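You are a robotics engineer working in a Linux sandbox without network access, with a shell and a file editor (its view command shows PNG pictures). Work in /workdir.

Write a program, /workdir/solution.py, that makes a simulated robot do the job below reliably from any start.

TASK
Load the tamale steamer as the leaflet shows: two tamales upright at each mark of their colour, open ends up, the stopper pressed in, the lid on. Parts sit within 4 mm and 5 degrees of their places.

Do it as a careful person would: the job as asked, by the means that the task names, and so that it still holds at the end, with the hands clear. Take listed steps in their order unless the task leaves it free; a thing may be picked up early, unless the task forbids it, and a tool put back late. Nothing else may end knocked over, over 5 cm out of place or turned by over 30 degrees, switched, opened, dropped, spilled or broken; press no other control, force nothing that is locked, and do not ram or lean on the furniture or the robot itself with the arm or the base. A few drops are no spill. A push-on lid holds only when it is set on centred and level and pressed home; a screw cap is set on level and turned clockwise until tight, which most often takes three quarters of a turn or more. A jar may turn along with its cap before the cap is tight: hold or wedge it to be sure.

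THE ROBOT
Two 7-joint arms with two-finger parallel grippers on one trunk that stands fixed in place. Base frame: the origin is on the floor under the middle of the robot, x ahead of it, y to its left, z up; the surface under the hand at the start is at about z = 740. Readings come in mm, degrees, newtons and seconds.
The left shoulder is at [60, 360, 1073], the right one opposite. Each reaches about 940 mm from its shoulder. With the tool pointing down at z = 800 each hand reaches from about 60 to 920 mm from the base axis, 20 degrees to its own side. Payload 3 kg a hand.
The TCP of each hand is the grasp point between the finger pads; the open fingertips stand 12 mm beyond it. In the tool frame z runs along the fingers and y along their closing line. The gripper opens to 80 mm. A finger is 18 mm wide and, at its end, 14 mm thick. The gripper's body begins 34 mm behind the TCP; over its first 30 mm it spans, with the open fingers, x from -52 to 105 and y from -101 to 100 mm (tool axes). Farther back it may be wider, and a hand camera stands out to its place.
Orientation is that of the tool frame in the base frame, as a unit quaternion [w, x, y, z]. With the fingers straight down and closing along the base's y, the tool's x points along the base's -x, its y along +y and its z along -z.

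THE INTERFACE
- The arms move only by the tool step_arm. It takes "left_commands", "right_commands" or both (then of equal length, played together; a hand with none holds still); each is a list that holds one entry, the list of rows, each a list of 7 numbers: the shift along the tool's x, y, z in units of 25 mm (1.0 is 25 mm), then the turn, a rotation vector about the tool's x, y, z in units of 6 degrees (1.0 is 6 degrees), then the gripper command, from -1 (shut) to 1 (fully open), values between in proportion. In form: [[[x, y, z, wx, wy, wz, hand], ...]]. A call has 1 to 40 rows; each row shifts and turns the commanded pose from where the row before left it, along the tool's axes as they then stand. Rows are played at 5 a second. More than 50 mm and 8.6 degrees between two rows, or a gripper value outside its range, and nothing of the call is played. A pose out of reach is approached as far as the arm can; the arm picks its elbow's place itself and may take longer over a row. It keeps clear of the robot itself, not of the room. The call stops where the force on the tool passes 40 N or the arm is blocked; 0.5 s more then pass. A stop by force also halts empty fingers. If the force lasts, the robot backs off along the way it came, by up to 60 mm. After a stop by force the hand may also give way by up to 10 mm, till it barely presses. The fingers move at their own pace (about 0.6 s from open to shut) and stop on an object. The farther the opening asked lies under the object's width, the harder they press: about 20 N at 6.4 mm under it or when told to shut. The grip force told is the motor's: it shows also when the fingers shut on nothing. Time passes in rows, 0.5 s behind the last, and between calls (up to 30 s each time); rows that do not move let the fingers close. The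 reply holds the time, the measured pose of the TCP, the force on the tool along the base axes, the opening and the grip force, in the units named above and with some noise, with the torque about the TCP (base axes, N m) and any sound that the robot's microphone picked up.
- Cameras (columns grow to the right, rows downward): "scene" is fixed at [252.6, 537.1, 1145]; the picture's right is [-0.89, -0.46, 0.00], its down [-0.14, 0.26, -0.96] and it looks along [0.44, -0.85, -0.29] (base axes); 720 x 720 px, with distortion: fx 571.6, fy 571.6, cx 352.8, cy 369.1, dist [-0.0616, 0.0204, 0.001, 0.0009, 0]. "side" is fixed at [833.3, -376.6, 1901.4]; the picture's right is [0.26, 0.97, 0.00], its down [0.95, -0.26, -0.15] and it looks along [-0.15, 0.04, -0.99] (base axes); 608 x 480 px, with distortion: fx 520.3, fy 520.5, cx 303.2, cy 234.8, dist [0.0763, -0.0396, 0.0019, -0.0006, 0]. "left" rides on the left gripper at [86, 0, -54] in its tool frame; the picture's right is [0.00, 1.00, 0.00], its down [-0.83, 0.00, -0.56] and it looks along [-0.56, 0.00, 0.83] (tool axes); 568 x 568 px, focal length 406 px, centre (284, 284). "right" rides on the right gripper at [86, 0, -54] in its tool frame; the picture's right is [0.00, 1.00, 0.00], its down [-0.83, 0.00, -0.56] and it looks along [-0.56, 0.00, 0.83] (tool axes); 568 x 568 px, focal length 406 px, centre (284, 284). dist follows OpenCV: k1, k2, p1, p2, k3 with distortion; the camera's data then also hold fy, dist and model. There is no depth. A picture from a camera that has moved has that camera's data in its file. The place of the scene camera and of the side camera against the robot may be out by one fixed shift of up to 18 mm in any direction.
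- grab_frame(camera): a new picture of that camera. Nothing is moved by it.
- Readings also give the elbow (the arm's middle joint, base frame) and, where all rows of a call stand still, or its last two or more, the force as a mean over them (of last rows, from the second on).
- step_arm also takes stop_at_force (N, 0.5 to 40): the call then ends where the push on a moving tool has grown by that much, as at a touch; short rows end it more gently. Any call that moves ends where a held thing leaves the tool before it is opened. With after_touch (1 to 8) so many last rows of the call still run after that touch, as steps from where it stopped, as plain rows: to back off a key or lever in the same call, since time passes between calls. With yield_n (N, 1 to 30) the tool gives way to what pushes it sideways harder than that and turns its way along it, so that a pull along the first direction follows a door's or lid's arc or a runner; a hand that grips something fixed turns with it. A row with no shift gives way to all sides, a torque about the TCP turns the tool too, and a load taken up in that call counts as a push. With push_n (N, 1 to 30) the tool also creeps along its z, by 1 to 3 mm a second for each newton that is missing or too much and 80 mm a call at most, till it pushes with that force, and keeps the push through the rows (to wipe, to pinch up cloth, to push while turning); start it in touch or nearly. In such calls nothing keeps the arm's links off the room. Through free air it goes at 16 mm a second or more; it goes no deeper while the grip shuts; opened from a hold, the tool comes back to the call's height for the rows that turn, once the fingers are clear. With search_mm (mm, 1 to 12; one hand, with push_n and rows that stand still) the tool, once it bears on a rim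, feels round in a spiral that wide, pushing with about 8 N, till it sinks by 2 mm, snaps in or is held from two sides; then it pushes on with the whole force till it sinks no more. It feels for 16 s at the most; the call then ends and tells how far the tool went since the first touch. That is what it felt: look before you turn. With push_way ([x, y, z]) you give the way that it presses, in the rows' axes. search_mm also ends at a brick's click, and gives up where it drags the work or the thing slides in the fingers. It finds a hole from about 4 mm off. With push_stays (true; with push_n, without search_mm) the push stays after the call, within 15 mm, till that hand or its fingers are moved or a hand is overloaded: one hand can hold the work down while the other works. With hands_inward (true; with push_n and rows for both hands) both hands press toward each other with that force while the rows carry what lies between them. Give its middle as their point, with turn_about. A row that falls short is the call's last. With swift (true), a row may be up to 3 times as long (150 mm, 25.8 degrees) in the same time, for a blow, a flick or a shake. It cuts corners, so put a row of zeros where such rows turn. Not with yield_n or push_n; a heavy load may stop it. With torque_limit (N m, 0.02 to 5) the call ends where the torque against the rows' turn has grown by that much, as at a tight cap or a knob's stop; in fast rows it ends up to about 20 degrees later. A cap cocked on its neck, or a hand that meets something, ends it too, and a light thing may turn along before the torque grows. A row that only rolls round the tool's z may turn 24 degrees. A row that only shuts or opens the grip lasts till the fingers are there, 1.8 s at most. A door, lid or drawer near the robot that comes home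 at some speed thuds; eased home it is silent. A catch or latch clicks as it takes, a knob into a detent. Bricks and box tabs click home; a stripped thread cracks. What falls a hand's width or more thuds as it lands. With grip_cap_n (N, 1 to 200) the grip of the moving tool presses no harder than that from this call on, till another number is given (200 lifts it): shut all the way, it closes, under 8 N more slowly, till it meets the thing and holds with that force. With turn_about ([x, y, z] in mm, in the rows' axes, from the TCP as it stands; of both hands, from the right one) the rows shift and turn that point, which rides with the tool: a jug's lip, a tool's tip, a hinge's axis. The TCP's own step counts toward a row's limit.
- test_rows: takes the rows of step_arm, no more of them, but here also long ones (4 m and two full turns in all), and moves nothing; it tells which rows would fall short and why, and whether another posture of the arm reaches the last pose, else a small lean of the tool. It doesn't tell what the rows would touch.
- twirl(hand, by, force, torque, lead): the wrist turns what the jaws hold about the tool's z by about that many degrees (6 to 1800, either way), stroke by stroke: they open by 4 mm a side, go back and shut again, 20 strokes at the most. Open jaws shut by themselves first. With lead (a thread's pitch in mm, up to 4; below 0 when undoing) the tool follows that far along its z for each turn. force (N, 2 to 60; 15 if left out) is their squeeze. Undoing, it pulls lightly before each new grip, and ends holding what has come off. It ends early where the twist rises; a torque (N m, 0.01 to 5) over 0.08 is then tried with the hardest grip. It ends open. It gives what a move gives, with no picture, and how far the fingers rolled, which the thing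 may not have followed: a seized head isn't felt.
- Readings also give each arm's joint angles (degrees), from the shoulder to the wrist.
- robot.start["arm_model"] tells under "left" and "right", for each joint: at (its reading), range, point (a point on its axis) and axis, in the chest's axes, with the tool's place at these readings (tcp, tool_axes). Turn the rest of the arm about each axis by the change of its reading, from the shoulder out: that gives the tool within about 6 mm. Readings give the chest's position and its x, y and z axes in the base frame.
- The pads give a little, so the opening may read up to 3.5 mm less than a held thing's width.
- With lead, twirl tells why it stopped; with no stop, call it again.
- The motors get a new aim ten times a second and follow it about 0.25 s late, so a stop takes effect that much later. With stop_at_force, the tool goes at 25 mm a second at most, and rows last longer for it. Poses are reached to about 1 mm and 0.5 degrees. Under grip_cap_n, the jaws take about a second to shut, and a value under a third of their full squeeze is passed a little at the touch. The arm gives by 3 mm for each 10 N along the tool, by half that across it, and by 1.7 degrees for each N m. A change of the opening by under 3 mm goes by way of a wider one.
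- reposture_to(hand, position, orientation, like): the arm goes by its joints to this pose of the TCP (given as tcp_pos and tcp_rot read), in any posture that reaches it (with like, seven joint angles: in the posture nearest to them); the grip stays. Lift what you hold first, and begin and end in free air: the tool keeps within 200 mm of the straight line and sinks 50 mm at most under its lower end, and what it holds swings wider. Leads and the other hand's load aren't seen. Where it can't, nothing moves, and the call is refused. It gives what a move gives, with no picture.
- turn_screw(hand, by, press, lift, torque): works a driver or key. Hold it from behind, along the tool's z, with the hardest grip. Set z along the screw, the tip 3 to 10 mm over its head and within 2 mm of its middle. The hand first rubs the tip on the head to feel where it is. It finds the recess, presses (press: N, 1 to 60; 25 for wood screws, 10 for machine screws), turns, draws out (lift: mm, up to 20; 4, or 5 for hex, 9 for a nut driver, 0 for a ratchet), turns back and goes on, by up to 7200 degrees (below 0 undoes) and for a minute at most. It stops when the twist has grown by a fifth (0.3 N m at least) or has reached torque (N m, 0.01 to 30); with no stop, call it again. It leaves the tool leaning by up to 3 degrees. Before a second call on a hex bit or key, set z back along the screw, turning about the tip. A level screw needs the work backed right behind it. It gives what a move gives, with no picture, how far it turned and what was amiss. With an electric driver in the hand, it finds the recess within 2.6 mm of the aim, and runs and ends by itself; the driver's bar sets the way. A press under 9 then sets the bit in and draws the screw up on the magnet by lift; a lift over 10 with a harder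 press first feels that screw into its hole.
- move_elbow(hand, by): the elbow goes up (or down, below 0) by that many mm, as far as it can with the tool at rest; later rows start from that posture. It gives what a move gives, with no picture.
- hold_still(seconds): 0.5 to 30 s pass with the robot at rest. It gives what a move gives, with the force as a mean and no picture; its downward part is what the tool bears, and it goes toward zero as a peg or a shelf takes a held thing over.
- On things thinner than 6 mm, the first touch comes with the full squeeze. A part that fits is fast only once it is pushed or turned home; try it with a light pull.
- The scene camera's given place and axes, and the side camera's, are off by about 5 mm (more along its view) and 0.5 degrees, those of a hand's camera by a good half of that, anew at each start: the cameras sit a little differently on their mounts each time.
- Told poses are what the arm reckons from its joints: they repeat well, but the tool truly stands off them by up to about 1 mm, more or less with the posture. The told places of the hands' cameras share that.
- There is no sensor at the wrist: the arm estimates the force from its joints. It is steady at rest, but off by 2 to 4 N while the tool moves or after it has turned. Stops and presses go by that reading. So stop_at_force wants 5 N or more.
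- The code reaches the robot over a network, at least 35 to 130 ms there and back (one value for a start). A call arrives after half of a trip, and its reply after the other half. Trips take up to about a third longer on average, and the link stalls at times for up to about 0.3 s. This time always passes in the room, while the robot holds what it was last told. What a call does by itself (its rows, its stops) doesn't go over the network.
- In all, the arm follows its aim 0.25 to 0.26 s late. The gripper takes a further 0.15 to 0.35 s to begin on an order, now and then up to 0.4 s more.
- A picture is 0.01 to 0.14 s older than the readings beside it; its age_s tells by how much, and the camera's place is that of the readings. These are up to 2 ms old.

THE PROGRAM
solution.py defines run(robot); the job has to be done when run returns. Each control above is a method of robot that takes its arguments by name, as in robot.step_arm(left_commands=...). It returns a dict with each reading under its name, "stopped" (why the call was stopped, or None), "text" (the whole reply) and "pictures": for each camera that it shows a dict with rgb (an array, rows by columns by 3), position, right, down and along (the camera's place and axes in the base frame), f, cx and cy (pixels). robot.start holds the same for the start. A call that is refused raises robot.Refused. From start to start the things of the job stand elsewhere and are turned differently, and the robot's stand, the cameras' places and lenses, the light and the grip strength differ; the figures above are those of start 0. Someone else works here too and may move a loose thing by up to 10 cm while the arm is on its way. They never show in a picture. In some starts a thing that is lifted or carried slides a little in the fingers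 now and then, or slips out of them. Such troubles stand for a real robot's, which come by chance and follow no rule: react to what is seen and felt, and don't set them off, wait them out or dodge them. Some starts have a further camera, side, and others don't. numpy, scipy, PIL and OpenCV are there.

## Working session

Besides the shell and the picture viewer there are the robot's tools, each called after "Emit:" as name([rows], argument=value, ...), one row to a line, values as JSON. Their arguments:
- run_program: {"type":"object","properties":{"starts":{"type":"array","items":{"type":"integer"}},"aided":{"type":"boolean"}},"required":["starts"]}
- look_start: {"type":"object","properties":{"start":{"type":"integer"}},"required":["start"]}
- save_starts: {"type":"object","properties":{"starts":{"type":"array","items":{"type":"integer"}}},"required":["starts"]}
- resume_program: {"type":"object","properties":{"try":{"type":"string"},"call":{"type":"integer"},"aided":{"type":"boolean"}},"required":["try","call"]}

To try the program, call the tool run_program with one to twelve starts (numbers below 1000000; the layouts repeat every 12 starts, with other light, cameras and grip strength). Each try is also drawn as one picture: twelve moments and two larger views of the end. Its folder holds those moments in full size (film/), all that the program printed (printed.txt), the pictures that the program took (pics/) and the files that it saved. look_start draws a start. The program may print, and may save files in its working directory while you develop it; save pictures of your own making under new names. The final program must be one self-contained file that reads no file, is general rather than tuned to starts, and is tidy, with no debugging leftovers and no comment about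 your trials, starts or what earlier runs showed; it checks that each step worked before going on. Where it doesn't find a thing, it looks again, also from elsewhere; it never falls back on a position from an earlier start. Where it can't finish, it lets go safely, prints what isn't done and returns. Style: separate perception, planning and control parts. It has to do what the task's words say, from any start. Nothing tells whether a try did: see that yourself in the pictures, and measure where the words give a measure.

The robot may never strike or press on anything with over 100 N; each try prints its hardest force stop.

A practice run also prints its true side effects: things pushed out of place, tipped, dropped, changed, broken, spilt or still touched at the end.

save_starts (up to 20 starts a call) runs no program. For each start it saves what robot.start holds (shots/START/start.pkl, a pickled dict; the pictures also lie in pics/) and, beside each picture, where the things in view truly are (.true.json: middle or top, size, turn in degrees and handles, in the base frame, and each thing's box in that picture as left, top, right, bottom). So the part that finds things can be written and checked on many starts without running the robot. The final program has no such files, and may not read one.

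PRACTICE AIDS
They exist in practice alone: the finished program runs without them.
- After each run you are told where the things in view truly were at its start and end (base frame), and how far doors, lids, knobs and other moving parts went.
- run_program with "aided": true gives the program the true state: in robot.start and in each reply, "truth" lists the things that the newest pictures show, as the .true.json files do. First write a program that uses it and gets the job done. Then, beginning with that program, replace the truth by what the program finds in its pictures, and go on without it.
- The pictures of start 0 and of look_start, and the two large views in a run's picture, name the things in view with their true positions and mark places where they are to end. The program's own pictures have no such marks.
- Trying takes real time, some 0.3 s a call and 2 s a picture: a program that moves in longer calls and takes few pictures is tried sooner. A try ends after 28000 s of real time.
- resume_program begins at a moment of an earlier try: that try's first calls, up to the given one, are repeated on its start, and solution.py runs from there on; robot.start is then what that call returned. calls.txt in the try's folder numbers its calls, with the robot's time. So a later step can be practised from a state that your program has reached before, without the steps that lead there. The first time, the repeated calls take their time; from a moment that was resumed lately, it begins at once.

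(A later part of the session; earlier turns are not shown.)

```bash
cd /workdir; ls; wc -l src/*; cat build.sh; cat src/10_geometry.py src/20_parts.py src/30_view.py
```

```text
__pycache__
build.sh
pics
runs
shots
solution.py
src
start0
tmp
  125 src/10_geometry.py
  106 src/20_parts.py
  243 src/30_view.py
  350 src/40_find.py
  410 src/50_plan.py
  160 src/60_control.py
  461 src/70_job.py
   90 src/90_dev.py
 1945 total
#!/bin/sh
# build.sh [final] : concatenates src/ into solution.py
cd /workdir; if [ "$1" = final ]; then cat src/[0-8]*.py > solution.py; else cat src/[0-9]*.py $1 > solution.py; fi; python3 -m py_compile solution.py && wc -l solution.py
"""Loads a tamale steamer with a two-armed robot, guided by its hand cameras.

Parts of this file: geometry, the parts' dimensions, perception, planning, control, the job.
Lengths are in mm and angles in degrees; poses are in the robot's base frame.
"""
from collections import namedtuple
from contextlib import suppress
from copy import copy
from functools import partial
from itertools import chain, combinations, product

import cv2
import numpy as np
from scipy import ndimage
from scipy.spatial.transform import Rotation

# ======================================================================================
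# Geometry
# ======================================================================================

X, Y, Z = np.eye(3)
DOWN = np.diag([-1.0, 1.0, -1.0])


def vec(*values):
    return np.array(values, float)


def norm(v):
    return float(np.linalg.norm(v))


def unit(v):
    return v / max(norm(v), 1e-9)


def turn(rotation_vector):
    return Rotation.from_rotvec(np.radians(rotation_vector)).as_matrix()


def turn_vector(matrix):
    return np.degrees(Rotation.from_matrix(matrix).as_rotvec())


def wrap(angle, period=360.0):
    return (angle + period / 2) % period - period / 2


def bearing(v):
    return float(np.degrees(np.arctan2(v[1], v[0])))


def heading(angle):
    return turn(Z * angle)[:, 0]


def at_height(point, z):
    return vec(point[0], point[1], z)


def apart(a, b):
    """Horizontal distance between two points."""
    return float(np.hypot(a[0] - b[0], a[1] - b[1]))


def tool_axes(yaw, pitch=0.0):
    """Fingers down with the camera facing along yaw; pitch tilts the fingers that way."""
    return turn(Z * yaw) @ turn(Y * -pitch) @ DOWN


class Pose:
    """A position p and an orientation R."""

    def __init__(self, p, R=np.eye(3)):
        self.p, self.R = np.array(p, float), np.array(R, float)

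    def __mul__(self, other):
        return Pose(self.apply(other.p), self.R @ other.R)

    def __add__(self, shift):
        return Pose(self.p + shift, self.R)

    def __sub__(self, shift):
        return Pose(self.p - shift, self.R)

    def inverse(self):
        return Pose(-self.R.T @ self.p, self.R.T)

    def apply(self, points):
        return np.asarray(points, float) @ self.R.T + self.p

    def at_height(self, z):
        return Pose(at_height(self.p, z), self.R)

    def turned(self, rotation_vector):
        """The pose turned about its own axes."""
        return Pose(self.p, self.R @ turn(rotation_vector))

    @property
    def yaw(self):
        return bearing(self.R[:, 0])

    @property
    def tilt(self):
        return float(np.degrees(np.arccos(np.clip(self.R[2, 2], -1, 1))))


def upright(position, yaw=0.0):
    return Pose(position, turn(Z * yaw))


def alike(a, b, distance, angle):
    """Whether two poses lie within this distance and angle of each other."""
    return norm(a.p - b.p) < distance and norm(turn_vector(a.R.T @ b.R)) < angle


def ring(radius, z=0.0, count=72):
    angles = np.linspace(0, 2 * np.pi, count, endpoint=False)
    return np.stack([radius * np.cos(angles), radius * np.sin(angles), np.full(count, z)], 1)


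def box(xs, ys, zs):
    return np.array(list(product(xs, ys, zs)), float)


# ======================================================================================
# Dimensions of the hands and of the steamer's parts
# ======================================================================================

# A Piece is a convex body whose silhouette shows as an edge. contrast: how its inside differs
# from its surroundings; hides: it covers the pieces after it; faces: it lies on the outside (1)
# or the inside (-1) of a wall round the part's z axis; colour: the colour within the edge.
Piece = namedtuple("Piece", "corners contrast hides faces colour", defaults=(None, False, 0, None))
# A Solid is a box or an upright cylinder, maybe with a bore, that the hands must keep clear of.
Solid = namedtuple("Solid", "centre half round bore", defaults=(False, 0.0))
# A Part's shape is a list of Pieces; top is what shows of it in the pot, if that differs.
Part = namedtuple("Part", "name kind colour shape solids top", defaults=(None,))
DARKER, BRIGHTER, REDDER, BLUER = -X, X, Y, Z

TABLE = 740.0
CAMERA = vec(86, 0, -54)
PAD = np.array([[7.0, -0.4, 9.8], [7.7, 9.7, 9.4], [8.9, 9.2, -5.5], [-9.0, 8.1, -6.5],
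                [-9.2, 0.0, -6.1], [-8.5, 0.0, 10.4]])
FINGER_HULLS = [box((-10, 9), (-0.7, 15), (-7, 10.5)),
                np.vstack([box((-10, 10), (7, 15), (-5,)), box((-12, 12), (13, 30), (-36,))])]
FINGER = np.vstack([box((-8, 8), (0, 13.5), (12, 2, -6)), box((-10, 10), (24,), (-20,))])
PALM = np.vstack([box((-20, 20), np.linspace(-102, 102, 13), (-37,)),
                  box((-30, 30), np.linspace(-104, 104, 13), (-65, -100)),
                  box((-52,), (-18, 0, 18), (-42, -80)),
                  box((75, 102), (-20, 0, 20), (-46,)), box((114,), (-20, 0, 20), (-64,))])


def on_both_fingers(corners, gap):
    return [(corners + Y * gap / 2) * vec(1, side, 1) for side in (-1, 1)]


def lathe(*profile):
    return np.vstack([ring(radius, z) for radius, z in profile])


def cylinder(radius, bottom, top, x=0.0, bore=0.0):
    return Solid(vec(x, 0, (bottom + top) / 2), vec(radius, radius, (top - bottom) / 2), True, bore)


def make_tamale(name, colour, roundness, mouth, filling):
    """Origin in the middle, x across the broad side, z toward the open end."""
    def oval(width, depth, z):
        circle = ring(1.0, count=36)
        return np.sign(circle) * abs(circle) ** roundness * vec(width, depth, 0) + Z * z

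    husk = np.vstack([oval(17.7, 13.1, -52), oval(20.0, 15.5, -49), oval(20.3, 15.8, -35),
                      oval(20.3, 15.8, 15), oval(20.1, 15.5, 35), oval(18.7, 14.3, 50)])
    shape = [Piece(oval(20.1, 15.5, -9.2), faces=1), Piece(oval(20.1, 15.5, -2.5), faces=1),
             Piece(husk, colour=colour)]
    top = [Piece(oval(*mouth), filling), Piece(husk)]
    return Part(name, "tamale", colour, shape, [Solid(np.zeros(3), vec(20.5, 15.5, 52))], top)


def make_divider(name, colour, half_length):
    """Origin in the middle, x along the plate, z toward its top edge."""
    plate = np.vstack([box((-half_length, half_length), (-1, 1), (-34, 40)),
                       box((3 - half_length, half_length - 3), (-1, 1), (-40,))])
    shape = [Piece(box((-11, 11), (0,), (-41, -11)), hides=True), Piece(plate)]
    return Part(name, "divider", colour, shape, [Solid(np.zeros(3), vec(half_length, 1, 40))])


# The pot's origin is under the middle of its floor; its filler lies along -x.
POT_HEIGHT, POT_BORE, RACK_TOP, MARK_HEIGHT = 160.0, 97.2, 36.0, 145.0
FILLER_TOP = vec(-126, 0, 50)
DIAGONALS = (45, 135, 225, 315)
MARK = np.array([heading(angle) * 96.8 + Z * z for angle in (-11.9, 11.9) for z in (136.2, 153.4)])
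POT_RIM = [Piece(ring(POT_BORE, POT_HEIGHT), DARKER), Piece(ring(103.9, POT_HEIGHT))]
POT_MARKS = [Piece(MARK @ turn(Z * angle).T, -BLUER, faces=-1) for angle in DIAGONALS]
POT_FILLER = [Piece(ring(10.3) + FILLER_TOP, DARKER), Piece(ring(13.7) + FILLER_TOP, BLUER)]
POT_FLOOR = [Piece(ring(97.4, 4), BRIGHTER)]

POT = Part("pot", "pot", "steel", POT_RIM + POT_MARKS,
           [cylinder(104, 0, POT_HEIGHT, bore=POT_BORE), cylinder(14, 0, 66, FILLER_TOP[0]),
            Solid(Z * 140, vec(32, 131, 6))])
STOPPER = Part("stopper", "stopper", "red",
               [Piece(lathe((13.3, -1.7), (13.3, 13.7)), REDDER, True),
                Piece(lathe((8.9, -14), (9.85, -11), (9.85, 0)), REDDER)],
               [cylinder(13.3, -14, 14)])
# The origins of the rack and the lid are under their middles.
RACK = Part("rack", "disc", "steel",
            [Piece(lathe((7.9, 32), (7.9, 56.4), (6.4, 57.9)), DARKER, True),
             Piece(lathe((86.7, 30.5), (86.7, 32)))],
            [cylinder(87, 0, 32), cylinder(8, 32, 58)])
LID = Part("lid", "disc", "steel",
           [Piece(lathe((13.6, 28.6), (16.1, 40.3), (14.1, 52)), DARKER, True),
            Piece(ring(93.6, 12), faces=1), Piece(ring(103.9, 12))],
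           [cylinder(104, 0, 14), cylinder(70, 14, 29), cylinder(16, 29, 52)])
WIDE_DIVIDER = make_divider("wide divider", None, 96.0)
NARROW_DIVIDER = make_divider("narrow divider", "blue", 92.5)
GREEN_TAMALE = make_tamale("banana leaf tamale", "green", 0.65, (16.6, 13.1, 47.5), REDDER)
CORN_TAMALE = make_tamale("corn husk tamale", "warm", 0.8, (18.8, 14.6, 51), BRIGHTER)
TAMALE_BAND = -5.8

# The dividers wait side by side in a holder; the tamales lie on a tray in front of the leaflet.
HOLDER_LEVEL, HOLDER_SPACING, TRAY_FLOOR, TRAY_RIM = 48.0, 48.0, 4.0, 12.0
HOLDER_SLOT = box((-82, 82), (-6, 6), (-46, -24))
HOLDER = Part("holder", "fixture", None, [], [Solid(Z * 11, vec(80, 36, 11))])
LEAFLET = Part("leaflet", "fixture", None, [], [Solid(vec(20, 0, 150), vec(20, 260, 150))])

# Where the leaflet puts the parts, in the pot's frame.
SEATS = {STOPPER.name: Pose(FILLER_TOP + Z * 1.8), RACK.name: Pose(Z * 4),
         WIDE_DIVIDER.name: upright(Z * (RACK_TOP + 40), 90),
         NARROW_DIVIDER.name: upright(Z * (RACK_TOP + 40), 0), LID.name: Pose(Z * 151)}
TAMALE_SEAT = vec(58.2, 22.2, RACK_TOP + 52)


# ======================================================================================
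# Perception: pictures and outline fitting
# ======================================================================================

# Changes of log R, G, B as changes of brightness, redness and blueness.
OPPONENT = np.array([[0.3, 0.5, 0.2], [2.5, -2.5, 0.0], [0.0, -1.8, 1.8]])
MOUNT_SPREAD = vec(3, 3, 3, 0.35, 0.35, 0.35)
ON_SURFACE = vec(30, 30, 0, 0, 0, 30)
ROUND_ON_SURFACE = vec(30, 30, 0, 0, 0, 0)

Camera = namedtuple("Camera", "on_hand tint mount")
Fit = namedtuple("Fit", "pose support seen")


def log_colours(rgb):
    """Log brightness, redness and blueness of a picture."""
    logs = np.log(cv2.GaussianBlur(rgb.astype(np.float32), (0, 0), 1.0) + 6)
    return logs[..., 1], logs[..., 0] - logs[..., 1], logs[..., 2] - logs[..., 1]


def table_tint(pictures):
    """Redness and blueness of the table top, which fills most of these pictures."""
    fields = np.hstack([np.reshape(log_colours(p["rgb"])[1:], (2, -1)) for p in pictures])
    return np.median(fields[:, fields[1] < np.percentile(fields[1], 10) + 0.2], axis=1)


def name_colours(light, red, blue):
    grey = (blue > 0.2) & (blue < 0.65) & (abs(red + 0.2) < 0.22)
    green = (red + 0.55 * blue < -0.18) & (red < -0.04) & (blue < 0.4)
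    return {"red": (red > 0.35) & (blue > 0.1), "green": green,
            "blue": (blue > 0.55) & (red < -0.33) & (blue - red > 1.05),
            "warm": (abs(red) < 0.3) & (blue < 0.22) & ~green,
            "steel": grey & (light > 4.3), "black": grey & (light < 4.6)}


def camera_pose(picture):
    axes = np.stack([picture[key] for key in ("right", "down", "along")], 1)
    return Pose(picture["position"], turn(turn_vector(axes)))


class View:
    """A hand camera's picture, with its colours taken relative to the table's."""

    def __init__(self, picture, camera, tcp, gap):
        self.rgb = np.asarray(picture["rgb"], np.float32)
        self.focal, self.centre = picture["f"], vec(picture["cx"], picture["cy"]) - 0.5
        self.hand, self.gap = Pose(tcp, camera_pose(picture).R @ camera.on_hand.R.T), gap
        self.told = self.hand * camera.on_hand
        self.remount(camera.mount)
        self.light, redness, blueness = log_colours(self.rgb)
        self.redness, self.blueness = redness - camera.tint[0], blueness - camera.tint[1]
        self.colours = name_colours(self.light, self.redness, self.blueness)
        self.clear = np.zeros(self.light.shape, bool)
        self.clear[3:-3, 3:-3] = True
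        self.hide_hand(self.hand, gap)
        self.horizon = np.full(self.light.shape, 1e4, np.float32)
        self.finds = {}

    def remount(self, mount):
        """Corrects the told camera pose by a shift and a turn in the camera's axes."""
        self.mount = mount
        self.eye = self.told * Pose(mount[:3], turn(mount[3:]))

    def depth(self, points):
        return np.maximum((points - self.eye.p) @ self.eye.R[:, 2], 10.0)

    def project(self, points):
        sideways = (points - self.eye.p) @ self.eye.R[:, :2]
        return self.centre + self.focal * sideways / self.depth(points)[..., None]

    def rays(self, pixels):
        return (pixels - self.centre) / self.focal @ self.eye.R[:, :2].T + self.eye.R[:, 2]

    def on_level(self, pixels, z):
        """The points at height z that these pixels show."""
        rays = self.rays(pixels)
        return self.eye.p + rays * ((z - self.eye.p[2]) / np.minimum(rays[..., 2:], -0.01))

    def cover(self, points):
        """Mask of the pixels behind the convex hull of these points."""
        mask = np.zeros(self.light.shape, np.uint8)
        corners = np.round(self.project(points) * 8).astype(np.int32)
        return cv2.fillConvexPoly(mask, cv2.convexHull(corners), 1, shift=3) > 0

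    def hide(self, points):
        self.clear = self.clear & ~self.cover(points)

    def hide_hand(self, hand, gap):
        for corners in FINGER_HULLS:
            for finger in on_both_fingers(corners, gap):
                self.hide(hand.apply(finger))

    def hide_behind(self, distances):
        """Notes how deep each pixel sees before it meets the solids that have these distances."""
        size = len(self.light)
        ticks = np.arange(2.5, size, 6)
        rays = self.rays(np.stack(np.meshgrid(ticks, ticks), -1).reshape(-1, 2))
        depth, going = np.full(len(rays), 60.0), np.arange(len(rays))
        for _ in range(40):
            free = np.clip(distances(self.eye.p + rays[going] * depth[going, None]), 0, 1e4)
            depth[going] += free / np.linalg.norm(rays[going], axis=1)
            going = going[(free > 1.5) & (depth[going] < 900)]
        self.horizon = cv2.resize(np.float32(depth.reshape(len(ticks), -1)), (size, size),
                                  interpolation=cv2.INTER_NEAREST)

    def unmasked(self):
        """The same view with nothing hidden."""
        other = copy(self)
        other.clear = np.ones_like(self.clear)
        return other

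    def without(self, points):
        """The same view, ignoring what lies behind these points' hull."""
        other = copy(self)
        other.hide(points)
        return other

    def sample(self, field, points):
        return read(field, self.project(points))

    def mask(self, colour):
        """The pixels of a named colour."""
        return self.clear & self.colours[colour]


def read(field, pixels):
    """Values of a picture or mask at rows of pixel coordinates; zero outside it."""
    grid = np.asarray(pixels, np.float32)
    values = cv2.remap(np.asarray(field, np.float32), grid.reshape(-1, grid.shape[-2], 2), None,
                       cv2.INTER_LINEAR)
    return values.reshape(grid.shape[:-1] + field.shape[2:])


def outline(view, corners, spacing=3.0):
    """Points along the silhouette of a convex body, with outward normals in the picture."""
    pixels = view.project(corners)
    order = cv2.convexHull(pixels.astype(np.float32), returnPoints=False)[:, 0]
    order = np.append(order, order[0])
    steps = np.diff(pixels[order], axis=0)
    lengths = np.hypot(*steps.T) + 1e-9
    run = np.concatenate([[0], np.cumsum(lengths)])
    stations = np.arange(0, run[-1] * 0.9999, max(spacing, run[-1] / 400))
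    side = np.searchsorted(run, stations, "right") - 1
    share = (stations - run[side]) / lengths[side]
    start, end = corners[order[side]], corners[order[side + 1]]
    share = share / (share + (1 - share) * view.depth(end) / view.depth(start))
    normals = steps[side][:, ::-1] * vec(1, -1) / lengths[side, None]
    return start + (end - start) * share[:, None], normals


def nearest_edges(view, pixels, normals, reach, piece):
    """Offset along each normal of the clearest edge within reach, and that edge's strength."""
    offsets = np.arange(-reach - 2, reach + 2.01, 0.5)
    profiles = read(view.rgb, pixels[:, None] + normals[:, None] * offsets[:, None])
    slopes = ndimage.gaussian_filter(profiles, (1.0, 1.6, 0), order=(0, 1, 0), mode="nearest")
    slopes = 2 * slopes / (profiles.mean(1, keepdims=True) + 12) @ OPPONENT.T
    strength = np.linalg.norm(slopes, axis=2) if piece.contrast is None else -slopes @ piece.contrast
    before, here, after = strength[:, 2:-4], strength[:, 3:-3], strength[:, 4:-2]
    offsets = offsets[3:-3]
    candidates = pixels[:, None] + normals[:, None] * offsets[:, None]
    clear = read(view.clear, candidates) > 0.99
    if piece.colour:
        clear &= read(view.mask(piece.colour), candidates - 3 * normals[:, None]) > 0.3
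    peaks = np.maximum(here, 0) * ((here >= before) & (here > after) & clear)
    best = np.argmax(np.sqrt(peaks) * np.exp(-0.5 * (offsets / reach) ** 2), axis=1)
    pick = np.arange(len(best)), best
    bend = np.minimum(before[pick] + after[pick] - 2 * here[pick], -1e-9)
    return offsets[best] + np.clip((before[pick] - after[pick]) / bend, -1, 1) / 4, peaks[pick]


def match_outline(view, shape, pose, reach):
    """Visible outline points of a shape, their normals, and their edges' offsets and strengths."""
    matches, open_to_view, total = [], view.clear.copy(), 0
    for piece in shape:
        corners = pose.apply(piece.corners)
        points, normals = outline(view, corners)
        if piece.faces:
            outward = ((points - pose.p) @ pose.R * vec(1, 1, 0)) @ pose.R.T * piece.faces
            sight = view.eye.p - points
            slant = np.linalg.norm(outward, axis=1) * np.linalg.norm(sight, axis=1)
            facing = np.sum(outward * sight, axis=1) > 0.2 * slant
            points, normals = points[facing], normals[facing]
        if len(points) == 0:
            continue
        pixels = view.project(points)
        keep = read(open_to_view, pixels) > 0.99
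        in_front = read(view.horizon, pixels) + 6 > view.depth(points)
        total += np.sum((keep | (read(view.clear, pixels) < 0.99)) * np.where(in_front, 1, 0.3))
        keep &= in_front
        if keep.any():
            edges = nearest_edges(view, pixels[keep], normals[keep], reach, piece)
            matches.append((points[keep], normals[keep], *edges))
        if piece.hides and piece is not shape[-1]:
            open_to_view &= ~view.cover(corners)
    if not matches:
        return np.zeros((0, 3)), np.zeros((0, 2)), np.zeros(0), np.zeros(0), total
    return (*map(np.concatenate, zip(*matches)), total)


def outline_equations(view, shape, pose, pivot, reach):
    """How each outline point moves with the shape's pose and with the mount, and its edge."""
    points, normals, offsets, strengths, total = match_outline(view, shape, pose, reach)
    outward = np.sum(normals * (view.project(points) - view.centre), 1, keepdims=True)
    gain = np.hstack([normals * view.focal, -outward]) @ view.eye.R.T / view.depth(points)[:, None]
    slopes = [sign * part @ frame.R for sign, frame in ((1, pivot), (-1, view.eye))
              for part in (gain, np.radians(np.cross(points - frame.p, gain)))]
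    return np.hstack(slopes), offsets, strengths, np.array([total])


def fit(views, shape, guess, spread, reach=12.0, frame=None, calibrate=False):
    """Moves a shape from a guessed pose until its outline lies on the pictures' edges.

    spread tells how far it may shift along and turn about the axes of frame (by default level
    axes through the shape). With calibrate, the camera's mount is adjusted as well, so that it
    suits both the shape and the finger pads.
    The Fit tells what share of the visible outline has an edge, and what share is visible.
    """
    frame = frame or Pose(guess.p)
    scale = np.concatenate([spread, MOUNT_SPREAD * calibrate])
    state = np.concatenate([np.zeros(6), views[0].mount / MOUNT_SPREAD * calibrate])
    pose = guess
    for width in np.maximum(reach * vec(1, 1, 0.7, 0.5, 0.3, 0.2, 0), 2.5):
        pivot = Pose(frame.apply(state[:3] * scale[:3]), frame.R)
        blocks = [outline_equations(view, shape, pose, pivot, width) for view in views]
        for view in views if calibrate else ():
            pads = [Piece(pad, DARKER) for pad in on_both_fingers(PAD, view.gap)]
            blocks.append(outline_equations(view.unmasked(), pads, view.hand, pivot, width))
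            blocks[-1][0][:, :6] = 0
        slopes, offsets, strengths, totals = map(np.concatenate, zip(*blocks))
        slopes, step = slopes * scale, np.zeros(12)
        for tolerance in width * vec(0.8, 0.5, 0.4, 0.3, 0.3):
            misfit = (offsets - slopes @ step) / tolerance
            weighted = slopes.T * np.minimum(strengths / 0.05, 1) / (1 + misfit ** 2) ** 2 / width
            step = np.linalg.solve(weighted @ slopes + np.eye(12), weighted @ offsets - state)
        state += step
        change = state * scale
        pose = frame * Pose(change[:3], turn(change[3:6])) * frame.inverse() * guess
        for view in views if calibrate else ():
            view.remount(change[6:])
    on_edge = (abs(offsets - slopes @ step) < 1.5) * np.clip(strengths / 0.02 - 0.5, 0, 1)
    return Fit(pose, on_edge.sum() / max(len(on_edge), 20), len(on_edge) / max(totals.sum(), 1))
```

```bash
cd /workdir; cat src/40_find.py
```

```text
# ======================================================================================
# Perception: finding the parts
# ======================================================================================

CELL = 2.5
TABLE_GRID = np.stack(np.meshgrid(np.arange(230, 1080, CELL), np.arange(-980, 520, CELL), [0.0],
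                                  indexing="ij"), -1)[:, :, 0]
USUAL_SHARE = {"green": 0.35, "warm": 0.85, "red": 0.5, "steel": 0.55, "blue": 0.4}
ANY_POSE = vec(30, 30, 12, 15, 15, 30)


def plan_view(view, field, z):
    """A picture's field as seen straight from above on the level z."""
    points = TABLE_GRID + Z * z
    steep = np.linalg.norm(points - view.eye.p, axis=2) < 2.6 * (view.eye.p[2] - z)
    return view.sample(field * view.clear, points) * steep


def template(radius, inner, outer):
    """Kernel giving a field's mean over one region less its mean over another."""
    x, y = np.mgrid[-radius:radius + 1:CELL, -radius:radius + 1:CELL]
    inside = inner(x, y)
    around = outer(x, y) & ~inside
    return (inside / inside.sum() - around / around.sum()).astype(np.float32)


def disc_template(radius, margin):
    return template(CELL * np.ceil((radius + margin) / CELL), lambda x, y: np.hypot(x, y) < radius,
                    lambda x, y: np.hypot(x, y) < radius + margin)


def bar_template(half_length, half_width, yaw, margin=8):
    def within(extra):
        c, s, _ = heading(yaw)
        return lambda x, y: ((abs(c * x + s * y) < half_length + extra)
                             & (abs(c * y - s * x) < half_width + extra))

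    radius = CELL * np.ceil(np.hypot(half_length + margin, half_width + margin) / CELL)
    return template(radius, within(0), within(margin))


def peaks(view, field, z, kernels, least, count, spacing=30):
    """Places on the level z where a kernel answers best, each with that kernel's index."""
    plan = plan_view(view, field, z)
    answers = np.array([cv2.filter2D(plan, -1, kernel) for kernel in kernels])
    best, places = answers.max(0), []
    while len(places) < count and best.max() > least:
        i, j = np.unravel_index(best.argmax(), best.shape)
        places.append((TABLE_GRID[i, j] + Z * z, answers[:, i, j].argmax()))
        best[np.linalg.norm(TABLE_GRID - TABLE_GRID[i, j], axis=2) < spacing] = -np.inf
    return places


def blobs(mask, least_area):
    contours = cv2.findContours(mask.astype(np.uint8), cv2.RETR_EXTERNAL, cv2.CHAIN_APPROX_NONE)[0]
    return [c[:, 0].astype(np.float32) for c in contours if cv2.contourArea(c) > least_area]


def lying(position, yaw, roll=0.0):
    """Pose with the part's z axis level and pointing along yaw."""
    return Pose(position, turn(Z * (yaw - 90)) @ turn(X * -90) @ turn(Z * roll))


def wall_colours(view, centre, angles):
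    """Redness and blueness inside the pot's wall at the marks' height, and where it shows."""
    outward = np.array([heading(angle) for angle in angles])
    points = centre + outward * POT_BORE + Z * MARK_HEIGHT
    sight = points - view.eye.p
    shows = np.sum(sight * outward, 1) > 0.2 * np.linalg.norm(sight, axis=1)
    shows &= view.sample(view.clear, points) > 0.99
    return view.sample(view.redness, points), view.sample(view.blueness, points), shows


def find_pot(view, last=None):
    """The pot's pose, from its rim, the marks in its wall and its filler."""
    if last is not None:
        found = fit([view], POT.shape, last, vec(10, 10, 0.5, 0, 0, 5), 14)
        if found.support > 0.6 and fit([view], POT_MARKS, found.pose, np.zeros(6), 0).support > 0.4:
            return found.pose
    rim = template(105, lambda x, y: abs(np.hypot(x, y) - 100.5) < 3.5,
                   lambda x, y: abs(np.hypot(x, y) - 92) < 4)
    detail = np.clip(view.light - cv2.GaussianBlur(view.light, (0, 0), 8), -0.3, 0.3)
    for place, _ in peaks(view, detail, TABLE + POT_HEIGHT, [rim], 0.1, 3):
        found = fit([view], POT_RIM, Pose(at_height(place, TABLE)), vec(10, 10, 1, 0, 0, 0), 8)
        if found.support < 0.55 or found.seen < 0.6:
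            continue
        angles = np.arange(0, 360, 2.0)
        _, blueness, shows = wall_colours(view, found.pose.p, angles)
        phase = np.sum(shows * (blueness < 0.1) * np.exp(4j * np.radians(angles - 45)))
        options = [upright(found.pose.p, np.degrees(np.angle(phase)) / 4 + 90 * k) for k in range(4)]
        if last is None:
            guess = max(options, key=lambda pose: fit([view], POT_FILLER, pose, ON_SURFACE, 5).support)
        else:
            guess = min(options, key=lambda pose: abs(wrap(pose.yaw - last.yaw)))
        return fit([view], POT.shape, guess, ON_SURFACE, 6).pose
    return None


def read_marks(views, pot):
    """The diagonals of the pot that bear green marks, and those that bear yellow ones."""
    samples = [wall_colours(view, pot.p, pot.yaw + vec(*DIAGONALS)) for view in views]
    redness, _, shows = np.array(samples).transpose(1, 0, 2)
    order = np.argsort((redness * shows).sum(0) / np.maximum(shows.sum(0), 1))
    return sorted(DIAGONALS[i] for i in order[:2]), sorted(DIAGONALS[i] for i in order[2:])


def find_tray(view):
    """The blue tray as an obstacle, with its pose."""
    for blob in blobs(view.mask("blue"), 4000):
        border = view.on_level(blob, TABLE + TRAY_RIM)[:, :2].astype(np.float32)
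        centre, size, yaw = cv2.minAreaRect(border)
        if min(size) > 180:
            half = vec(*size, TRAY_RIM) / 2
            rims = [Solid((half - 3) * side + half * Z, np.where(side, 3, half)) for side in (X, -X, Y, -Y)]
            return Part("tray", "fixture", "blue", [], rims), upright(at_height(centre, TABLE), yaw)
    return None


def leaflet_behind(tray):
    """The pose of the leaflet, which leans back from a finger's length behind the tray."""
    ahead = tray.pose.R[0]
    extent = max(ahead @ rim.centre + abs(ahead) @ rim.half for rim in tray.part.solids)
    return Pose(tray.pose.p + X * (extent + 35), turn(Y * 20))


def likeness(part, view):
    """How much each pixel has the part's colour; corn husk is a little yellower than the table."""
    if part.colour == "warm":
        return (0.4 + np.clip(-view.redness / 0.15, -0.2, 0.8)) * view.mask("warm")
    return view.mask(part.colour) * 1.0 if part.colour else 0.4 + 0.6 * view.mask("steel")


def guess_stopper(part, view):
    for blob in blobs(view.mask("red"), 60):
        pixel, radius = cv2.minEnclosingCircle(blob)
        centre = view.on_level(vec(*pixel), TABLE + 14)
        if 11 < radius * view.depth(centre) / view.focal < 26:
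            yield Pose(centre)
            yield Pose(centre, DOWN)
            yield from (lying(centre - Z * 0.7, yaw) for yaw in range(0, 360, 45))


def guess_disc(part, view):
    rim = part.shape[-1].corners[-1]
    kernel = disc_template(norm(rim[:2]), 14)
    for place, _ in peaks(view, view.mask("steel"), TABLE + rim[2], [kernel], 0.3, 3, 80):
        yield Pose(at_height(place, TABLE))


def guess_tamale(part, view):
    field, yaws = likeness(part, view), range(0, 180, 12)
    for place, index in peaks(view, field, TABLE + 18, [bar_template(52, 20, y) for y in yaws], 0.2, 7):
        yield lying(place, yaws[index])
        yield lying(view.on_level(view.project(place), TABLE + 22), yaws[index], 90)
        middle = view.on_level(view.project(place), TABLE + 52)
        yield from (upright(middle, yaw) for yaw in (0, 60, 120))
    for place, _ in peaks(view, field, TABLE + 97, [disc_template(15, 8)], 0.25, 2):
        yield from (upright(at_height(place, TABLE + 52), yaw) for yaw in (0, 60, 120))


def guess_divider(part, view):
    """Either divider is guessed from the top edge of the blue one, beside which the other stands."""
    for blob in blobs(view.mask("blue"), 300):
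        polygon = cv2.approxPolyDP(cv2.convexHull(blob), 2.5, True)[:, 0]
        corners = view.on_level(polygon, TABLE + HOLDER_LEVEL + 40)
        for start, end in combinations(corners, 2):
            if abs(norm(end - start) - 185) < 25:
                blue = upright((start + end) / 2 - Z * 40, wrap(bearing(end - start), 180))
                if part is NARROW_DIVIDER:
                    yield blue
                elif refine(NARROW_DIVIDER, [view], blue)[0] > 0.6:
                    yield from (blue + blue.R[:, 1] * side * HOLDER_SPACING for side in (-1, 1))


GUESSERS = {"stopper": guess_stopper, "disc": guess_disc, "tamale": guess_tamale,
            "divider": guess_divider}


def colour_share(views, corners, colour):
    """How much of a convex body's visible silhouette has this colour."""
    inside = np.concatenate([
        view.colours[colour][view.cover(corners) & view.clear & (view.horizon > view.depth(corners).mean())]
        for view in views])
    return inside.mean() if len(inside) else 0.0


def band_contrast(part, view, pose, levels):
    """How much redder a tamale is at these levels along it than to either side of them."""
    toward = unit(pose.inverse().apply(view.eye.p) * vec(1, 1, 0))
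    girth = part.shape[0].corners * vec(1, 1, 0)
    arcs = girth[girth @ toward > 0.7 * np.linalg.norm(girth, axis=1)] + np.reshape(levels, (-1, 1, 1)) * Z
    below, *band, above = (np.median(view.sample(view.redness, pose.apply(arcs + Z * dz)), axis=1)
                           for dz in (-8, -2, 0, 2, 8))
    return np.mean(band, axis=0) - np.maximum(below, above)


def tamale_marks(part, views, pose):
    """From 0 to 1: how plainly the tie or the filling shows where this pose puts them."""
    tie = np.mean([band_contrast(part, view, pose, TAMALE_BAND)[0] for view in views]) / 0.025
    if tie < 1 and pose.tilt < 45:
        return max(tie, fit(views, part.top[:1], pose, vec(1, 1, 1, 0, 0, 0), 3).support ** 2)
    return np.clip(tie, 0, 1)


def confidence(part, views, found):
    """From 0 to 1: how well a fitted pose explains the pictures."""
    pose = found.pose
    score = found.support * min(1.0, found.seen / (0.45 if part.kind in ("divider", "top") else 0.7))
    if part.colour:
        share = colour_share(views, pose.apply(part.shape[-1].corners), part.colour)
        score *= min(1.0, share / USUAL_SHARE[part.colour]) ** 2
    if part.kind == "disc":
        score *= min(1.0, colour_share(views, pose.apply(part.shape[0].corners), "black") / 0.5)
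    if part.kind == "tamale" and score > 0.3:
        score *= (1 + tamale_marks(part, views, pose)) / 2 * (0.9 if pose.tilt > 145 else 1)
    return float(score)


def refine(part, views, guess, reach_mm=7.0, spread=None):
    """Confidence and pose of a part near a guess, which tells how it rests."""
    if spread is None:
        spread = ON_SURFACE + 1.5 * np.eye(6)[2]
    if part.kind == "divider" and abs(guess.p[2] - TABLE - HOLDER_LEVEL) < 5:
        views = [view.without(guess.apply(HOLDER_SLOT)) for view in views]
    reach = np.clip(reach_mm * views[0].focal / views[0].depth(guess.p), 4, 24)
    fits = [fit(views, part.shape, guess, spread, reach)]
    if part.kind == "tamale" and fits[0].support > 0.3:
        first, levels = fits[0].pose, np.arange(-24.0, 25.0)
        band = first.apply(Z * levels[band_contrast(part, views[0], first, levels).argmax()])
        for way in (first.R, first.turned(Y * 180).R):
            on_band = Pose(band - way[:, 2] * TAMALE_BAND, way)
            on_band = on_band if spread is ANY_POSE else on_band.at_height(guess.p[2])
            fits.append(fit(views, part.shape, on_band, spread, reach / 2))
    if part.kind == "divider" and guess.tilt > 10:
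        fits.append(fit(views, part.shape, fits[0].pose.turned(X * 180), spread, reach / 2))
    return surest((confidence(part, views, f), f.pose) for f in fits)


def surest(finds):
    return max(finds, key=lambda pair: pair[0], default=(0.0, None))


def find_all(part, view, least=0.55):
    """Confidence and pose of each part of this kind in a picture, the surest first."""
    found = []
    for guess in GUESSERS[part.kind](part, view):
        pixel = view.project(guess.p[None])
        if not any(score > 0.75 and read(view.cover(pose.apply(part.shape[-1].corners)), pixel)[0]
                   for score, pose in found if part.kind == "tamale"):
            found.append(refine(part, [view], guess))
    distinct = []
    for score, pose in sorted(found, key=lambda pair: -pair[0]):
        beneath = view.on_level(view.project(pose.p), TABLE)
        if score > least and all(apart(beneath, other) > 30 for _, _, other in distinct):
            distinct.append((score, pose, beneath))
    return [(score, pose) for score, pose, _ in distinct]


def as_seen_in_pot(part):
    return part._replace(kind="top", colour=None, shape=part.top)


def find_in_pot(part, views, pot, distances):
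    """Confidence and pose of a tamale that stands or leans on the rack, found by its filling."""
    leans = [turn(heading(yaw) * tilt) for tilt in (12, 28) for yaw in range(0, 360, 60)] + [np.eye(3)]
    level, finds = TABLE + RACK_TOP + 100, []
    for place, _ in peaks(views[0], views[0].mask("warm"), level, [disc_template(13, 9)], 0.15, 30, 20):
        if apart(place, pot.p) < POT_BORE - 10 and distances(place[None])[0] > 4:
            for lean, yaw in product(leans, (0, 60, 120)):
                guess = Pose(place, lean) * upright(Z * -49, yaw)
                if distances(guess.apply(np.outer((-40, 0), Z))).min() > 6:
                    finds.append(refine(as_seen_in_pot(part), views, guess, spread=vec(6, 6, 3, 6, 6, 30)))
    return surest(finds)


class Evidence:
    """A picture's edges and colours, laid out for rating thousands of poses of a part at once."""

    COMPASS = ring(1.0, count=16)[:, :2].astype(np.float32)

    def __init__(self, part, view):
        logs = np.log(cv2.GaussianBlur(view.rgb, (0, 0), 1.3) + 12) @ np.float32(OPPONENT.T)
        down, across = np.gradient(logs, axis=(0, 1))
        edges = np.stack([np.linalg.norm(across * c + down * s, axis=2) for c, s in self.COMPASS[:8]], -1)
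        self.edges = np.clip((edges - 0.7 * np.roll(edges, 4, -1)) / 0.04 - 0.2, 0, 1)
        self.view, self.colour, self.horizon = view, likeness(part, view), view.horizon * view.clear
        self.wide_edges = self.edges

    def loosen(self, pixels):
        """Lets an edge count from this far away."""
        grown = cv2.dilate(self.edges, np.ones((2 * int(pixels / 2) + 1,) * 2, np.uint8))
        self.wide_edges = cv2.GaussianBlur(grown, (0, 0), pixels / 2)

    def cells(self, points):
        pixels = np.clip(np.rint(self.view.project(points)), 0, len(self.colour) - 1).astype(int)
        return pixels[..., 1], pixels[..., 0]

    def shown_colour(self, points):
        """Whether each point is open to view, and how much it has the part's colour there."""
        cells = self.cells(points)
        shows = self.horizon[cells] + 6 > self.view.depth(points)
        return shows, self.colour[cells] * shows

    def rate(self, bodies):
        """How well each body, given by its corners, agrees with the picture."""
        pixels = np.float32(self.view.project(bodies))
        extreme = np.argmax(self.COMPASS @ pixels.transpose(0, 2, 1), axis=2)[..., None]
        corners, pixels = (np.take_along_axis(values, extreme, 1) for values in (bodies, pixels))
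        sides, steps = (np.roll(values, -1, 1) - values for values in (corners, pixels))
        points = corners[:, :, None] + sides[:, :, None] * vec(1, 3, 5, 7)[:, None] / 8
        normal = np.rint(np.arctan2(-steps[..., :1], steps[..., 1:]) * 8 / np.pi).astype(int) % 8
        lengths = np.linalg.norm(steps, axis=2, keepdims=True) + 1e-6
        weights = self.shown_colour(points)[0] * lengths / (4 * lengths.sum(1, keepdims=True))
        on_edge = np.sum(weights * self.wide_edges[(*self.cells(points), normal)], (1, 2))
        inside = points + (bodies.mean(1)[:, None, None] - points) * vec(0.2, 0.6, 0.3, 0.5)[:, None]
        coloured = np.sum(weights * self.colour[self.cells(inside)], (1, 2))
        return (on_edge + 0.1) * (coloured + 0.1) / (weights.sum((1, 2)) + 0.3) ** 2


def guess_any_pose(part, views, middle, radius, distances):
    """Likely poses of a part that may lie askew: random ones, of which the best are varied in turn."""
    chance, pictures = np.random.default_rng(0), [Evidence(part, view) for view in views]
    corners = part.shape[-1].corners
    corners = corners[::max(1, len(corners) // 70)]
    places = at_height(middle, TABLE + 110) + chance.uniform(-1, 1, (200000, 3)) * vec(radius, radius, 110)
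    shows, colours = np.sum([picture.shown_colour(places) for picture in pictures], axis=0)
    odds = (colours / (shows + 0.5)) ** 6 * (distances(places) > -3) + 1e-9
    places = chance.choice(places, 30000, p=odds / odds.sum())
    turns = Rotation.random(len(places), chance).as_matrix()
    for scatter in (12, 10, 8, 6, 5, 4, 3, 2):
        cores = places[:, None] + 0.6 * corners[::len(corners) // 7] @ turns.transpose(0, 2, 1)
        free = np.minimum(distances(cores.reshape(-1, 3)).reshape(len(places), -1), cores[..., 2] - TABLE)
        ratings = np.exp(np.minimum(free + 2, 0).mean(1) / 2)
        for picture in pictures:
            picture.loosen(scatter)
            for batch in np.array_split(np.arange(len(places)), len(places) // 1000 + 1):
                ratings[batch] *= picture.rate(corners @ turns[batch].transpose(0, 2, 1) + places[batch, None])
        order = np.argsort(-ratings)
        kinds = np.hstack([places / 16, abs(turns[:, :, 2]) * 3])[order].astype(int)
        best = order[np.sort(np.unique(kinds, axis=0, return_index=True)[1])[:2 * scatter ** 2]]
        leaders = [Pose(places[i], turns[i]) for i in best[:6]]
        parents = np.resize(best, 6000)
        changes = chance.normal(0, scatter / 2, (len(parents), 6))
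        changes[:len(best)] = 0
        places = places[parents] + changes[:, :3]
        levers = [np.linalg.norm(np.cross(corners, axis), axis=1).max() for axis in np.eye(3)]
        turns = turns[parents] @ turn(np.degrees(changes[:, 3:] / levers))
    return leaders
```

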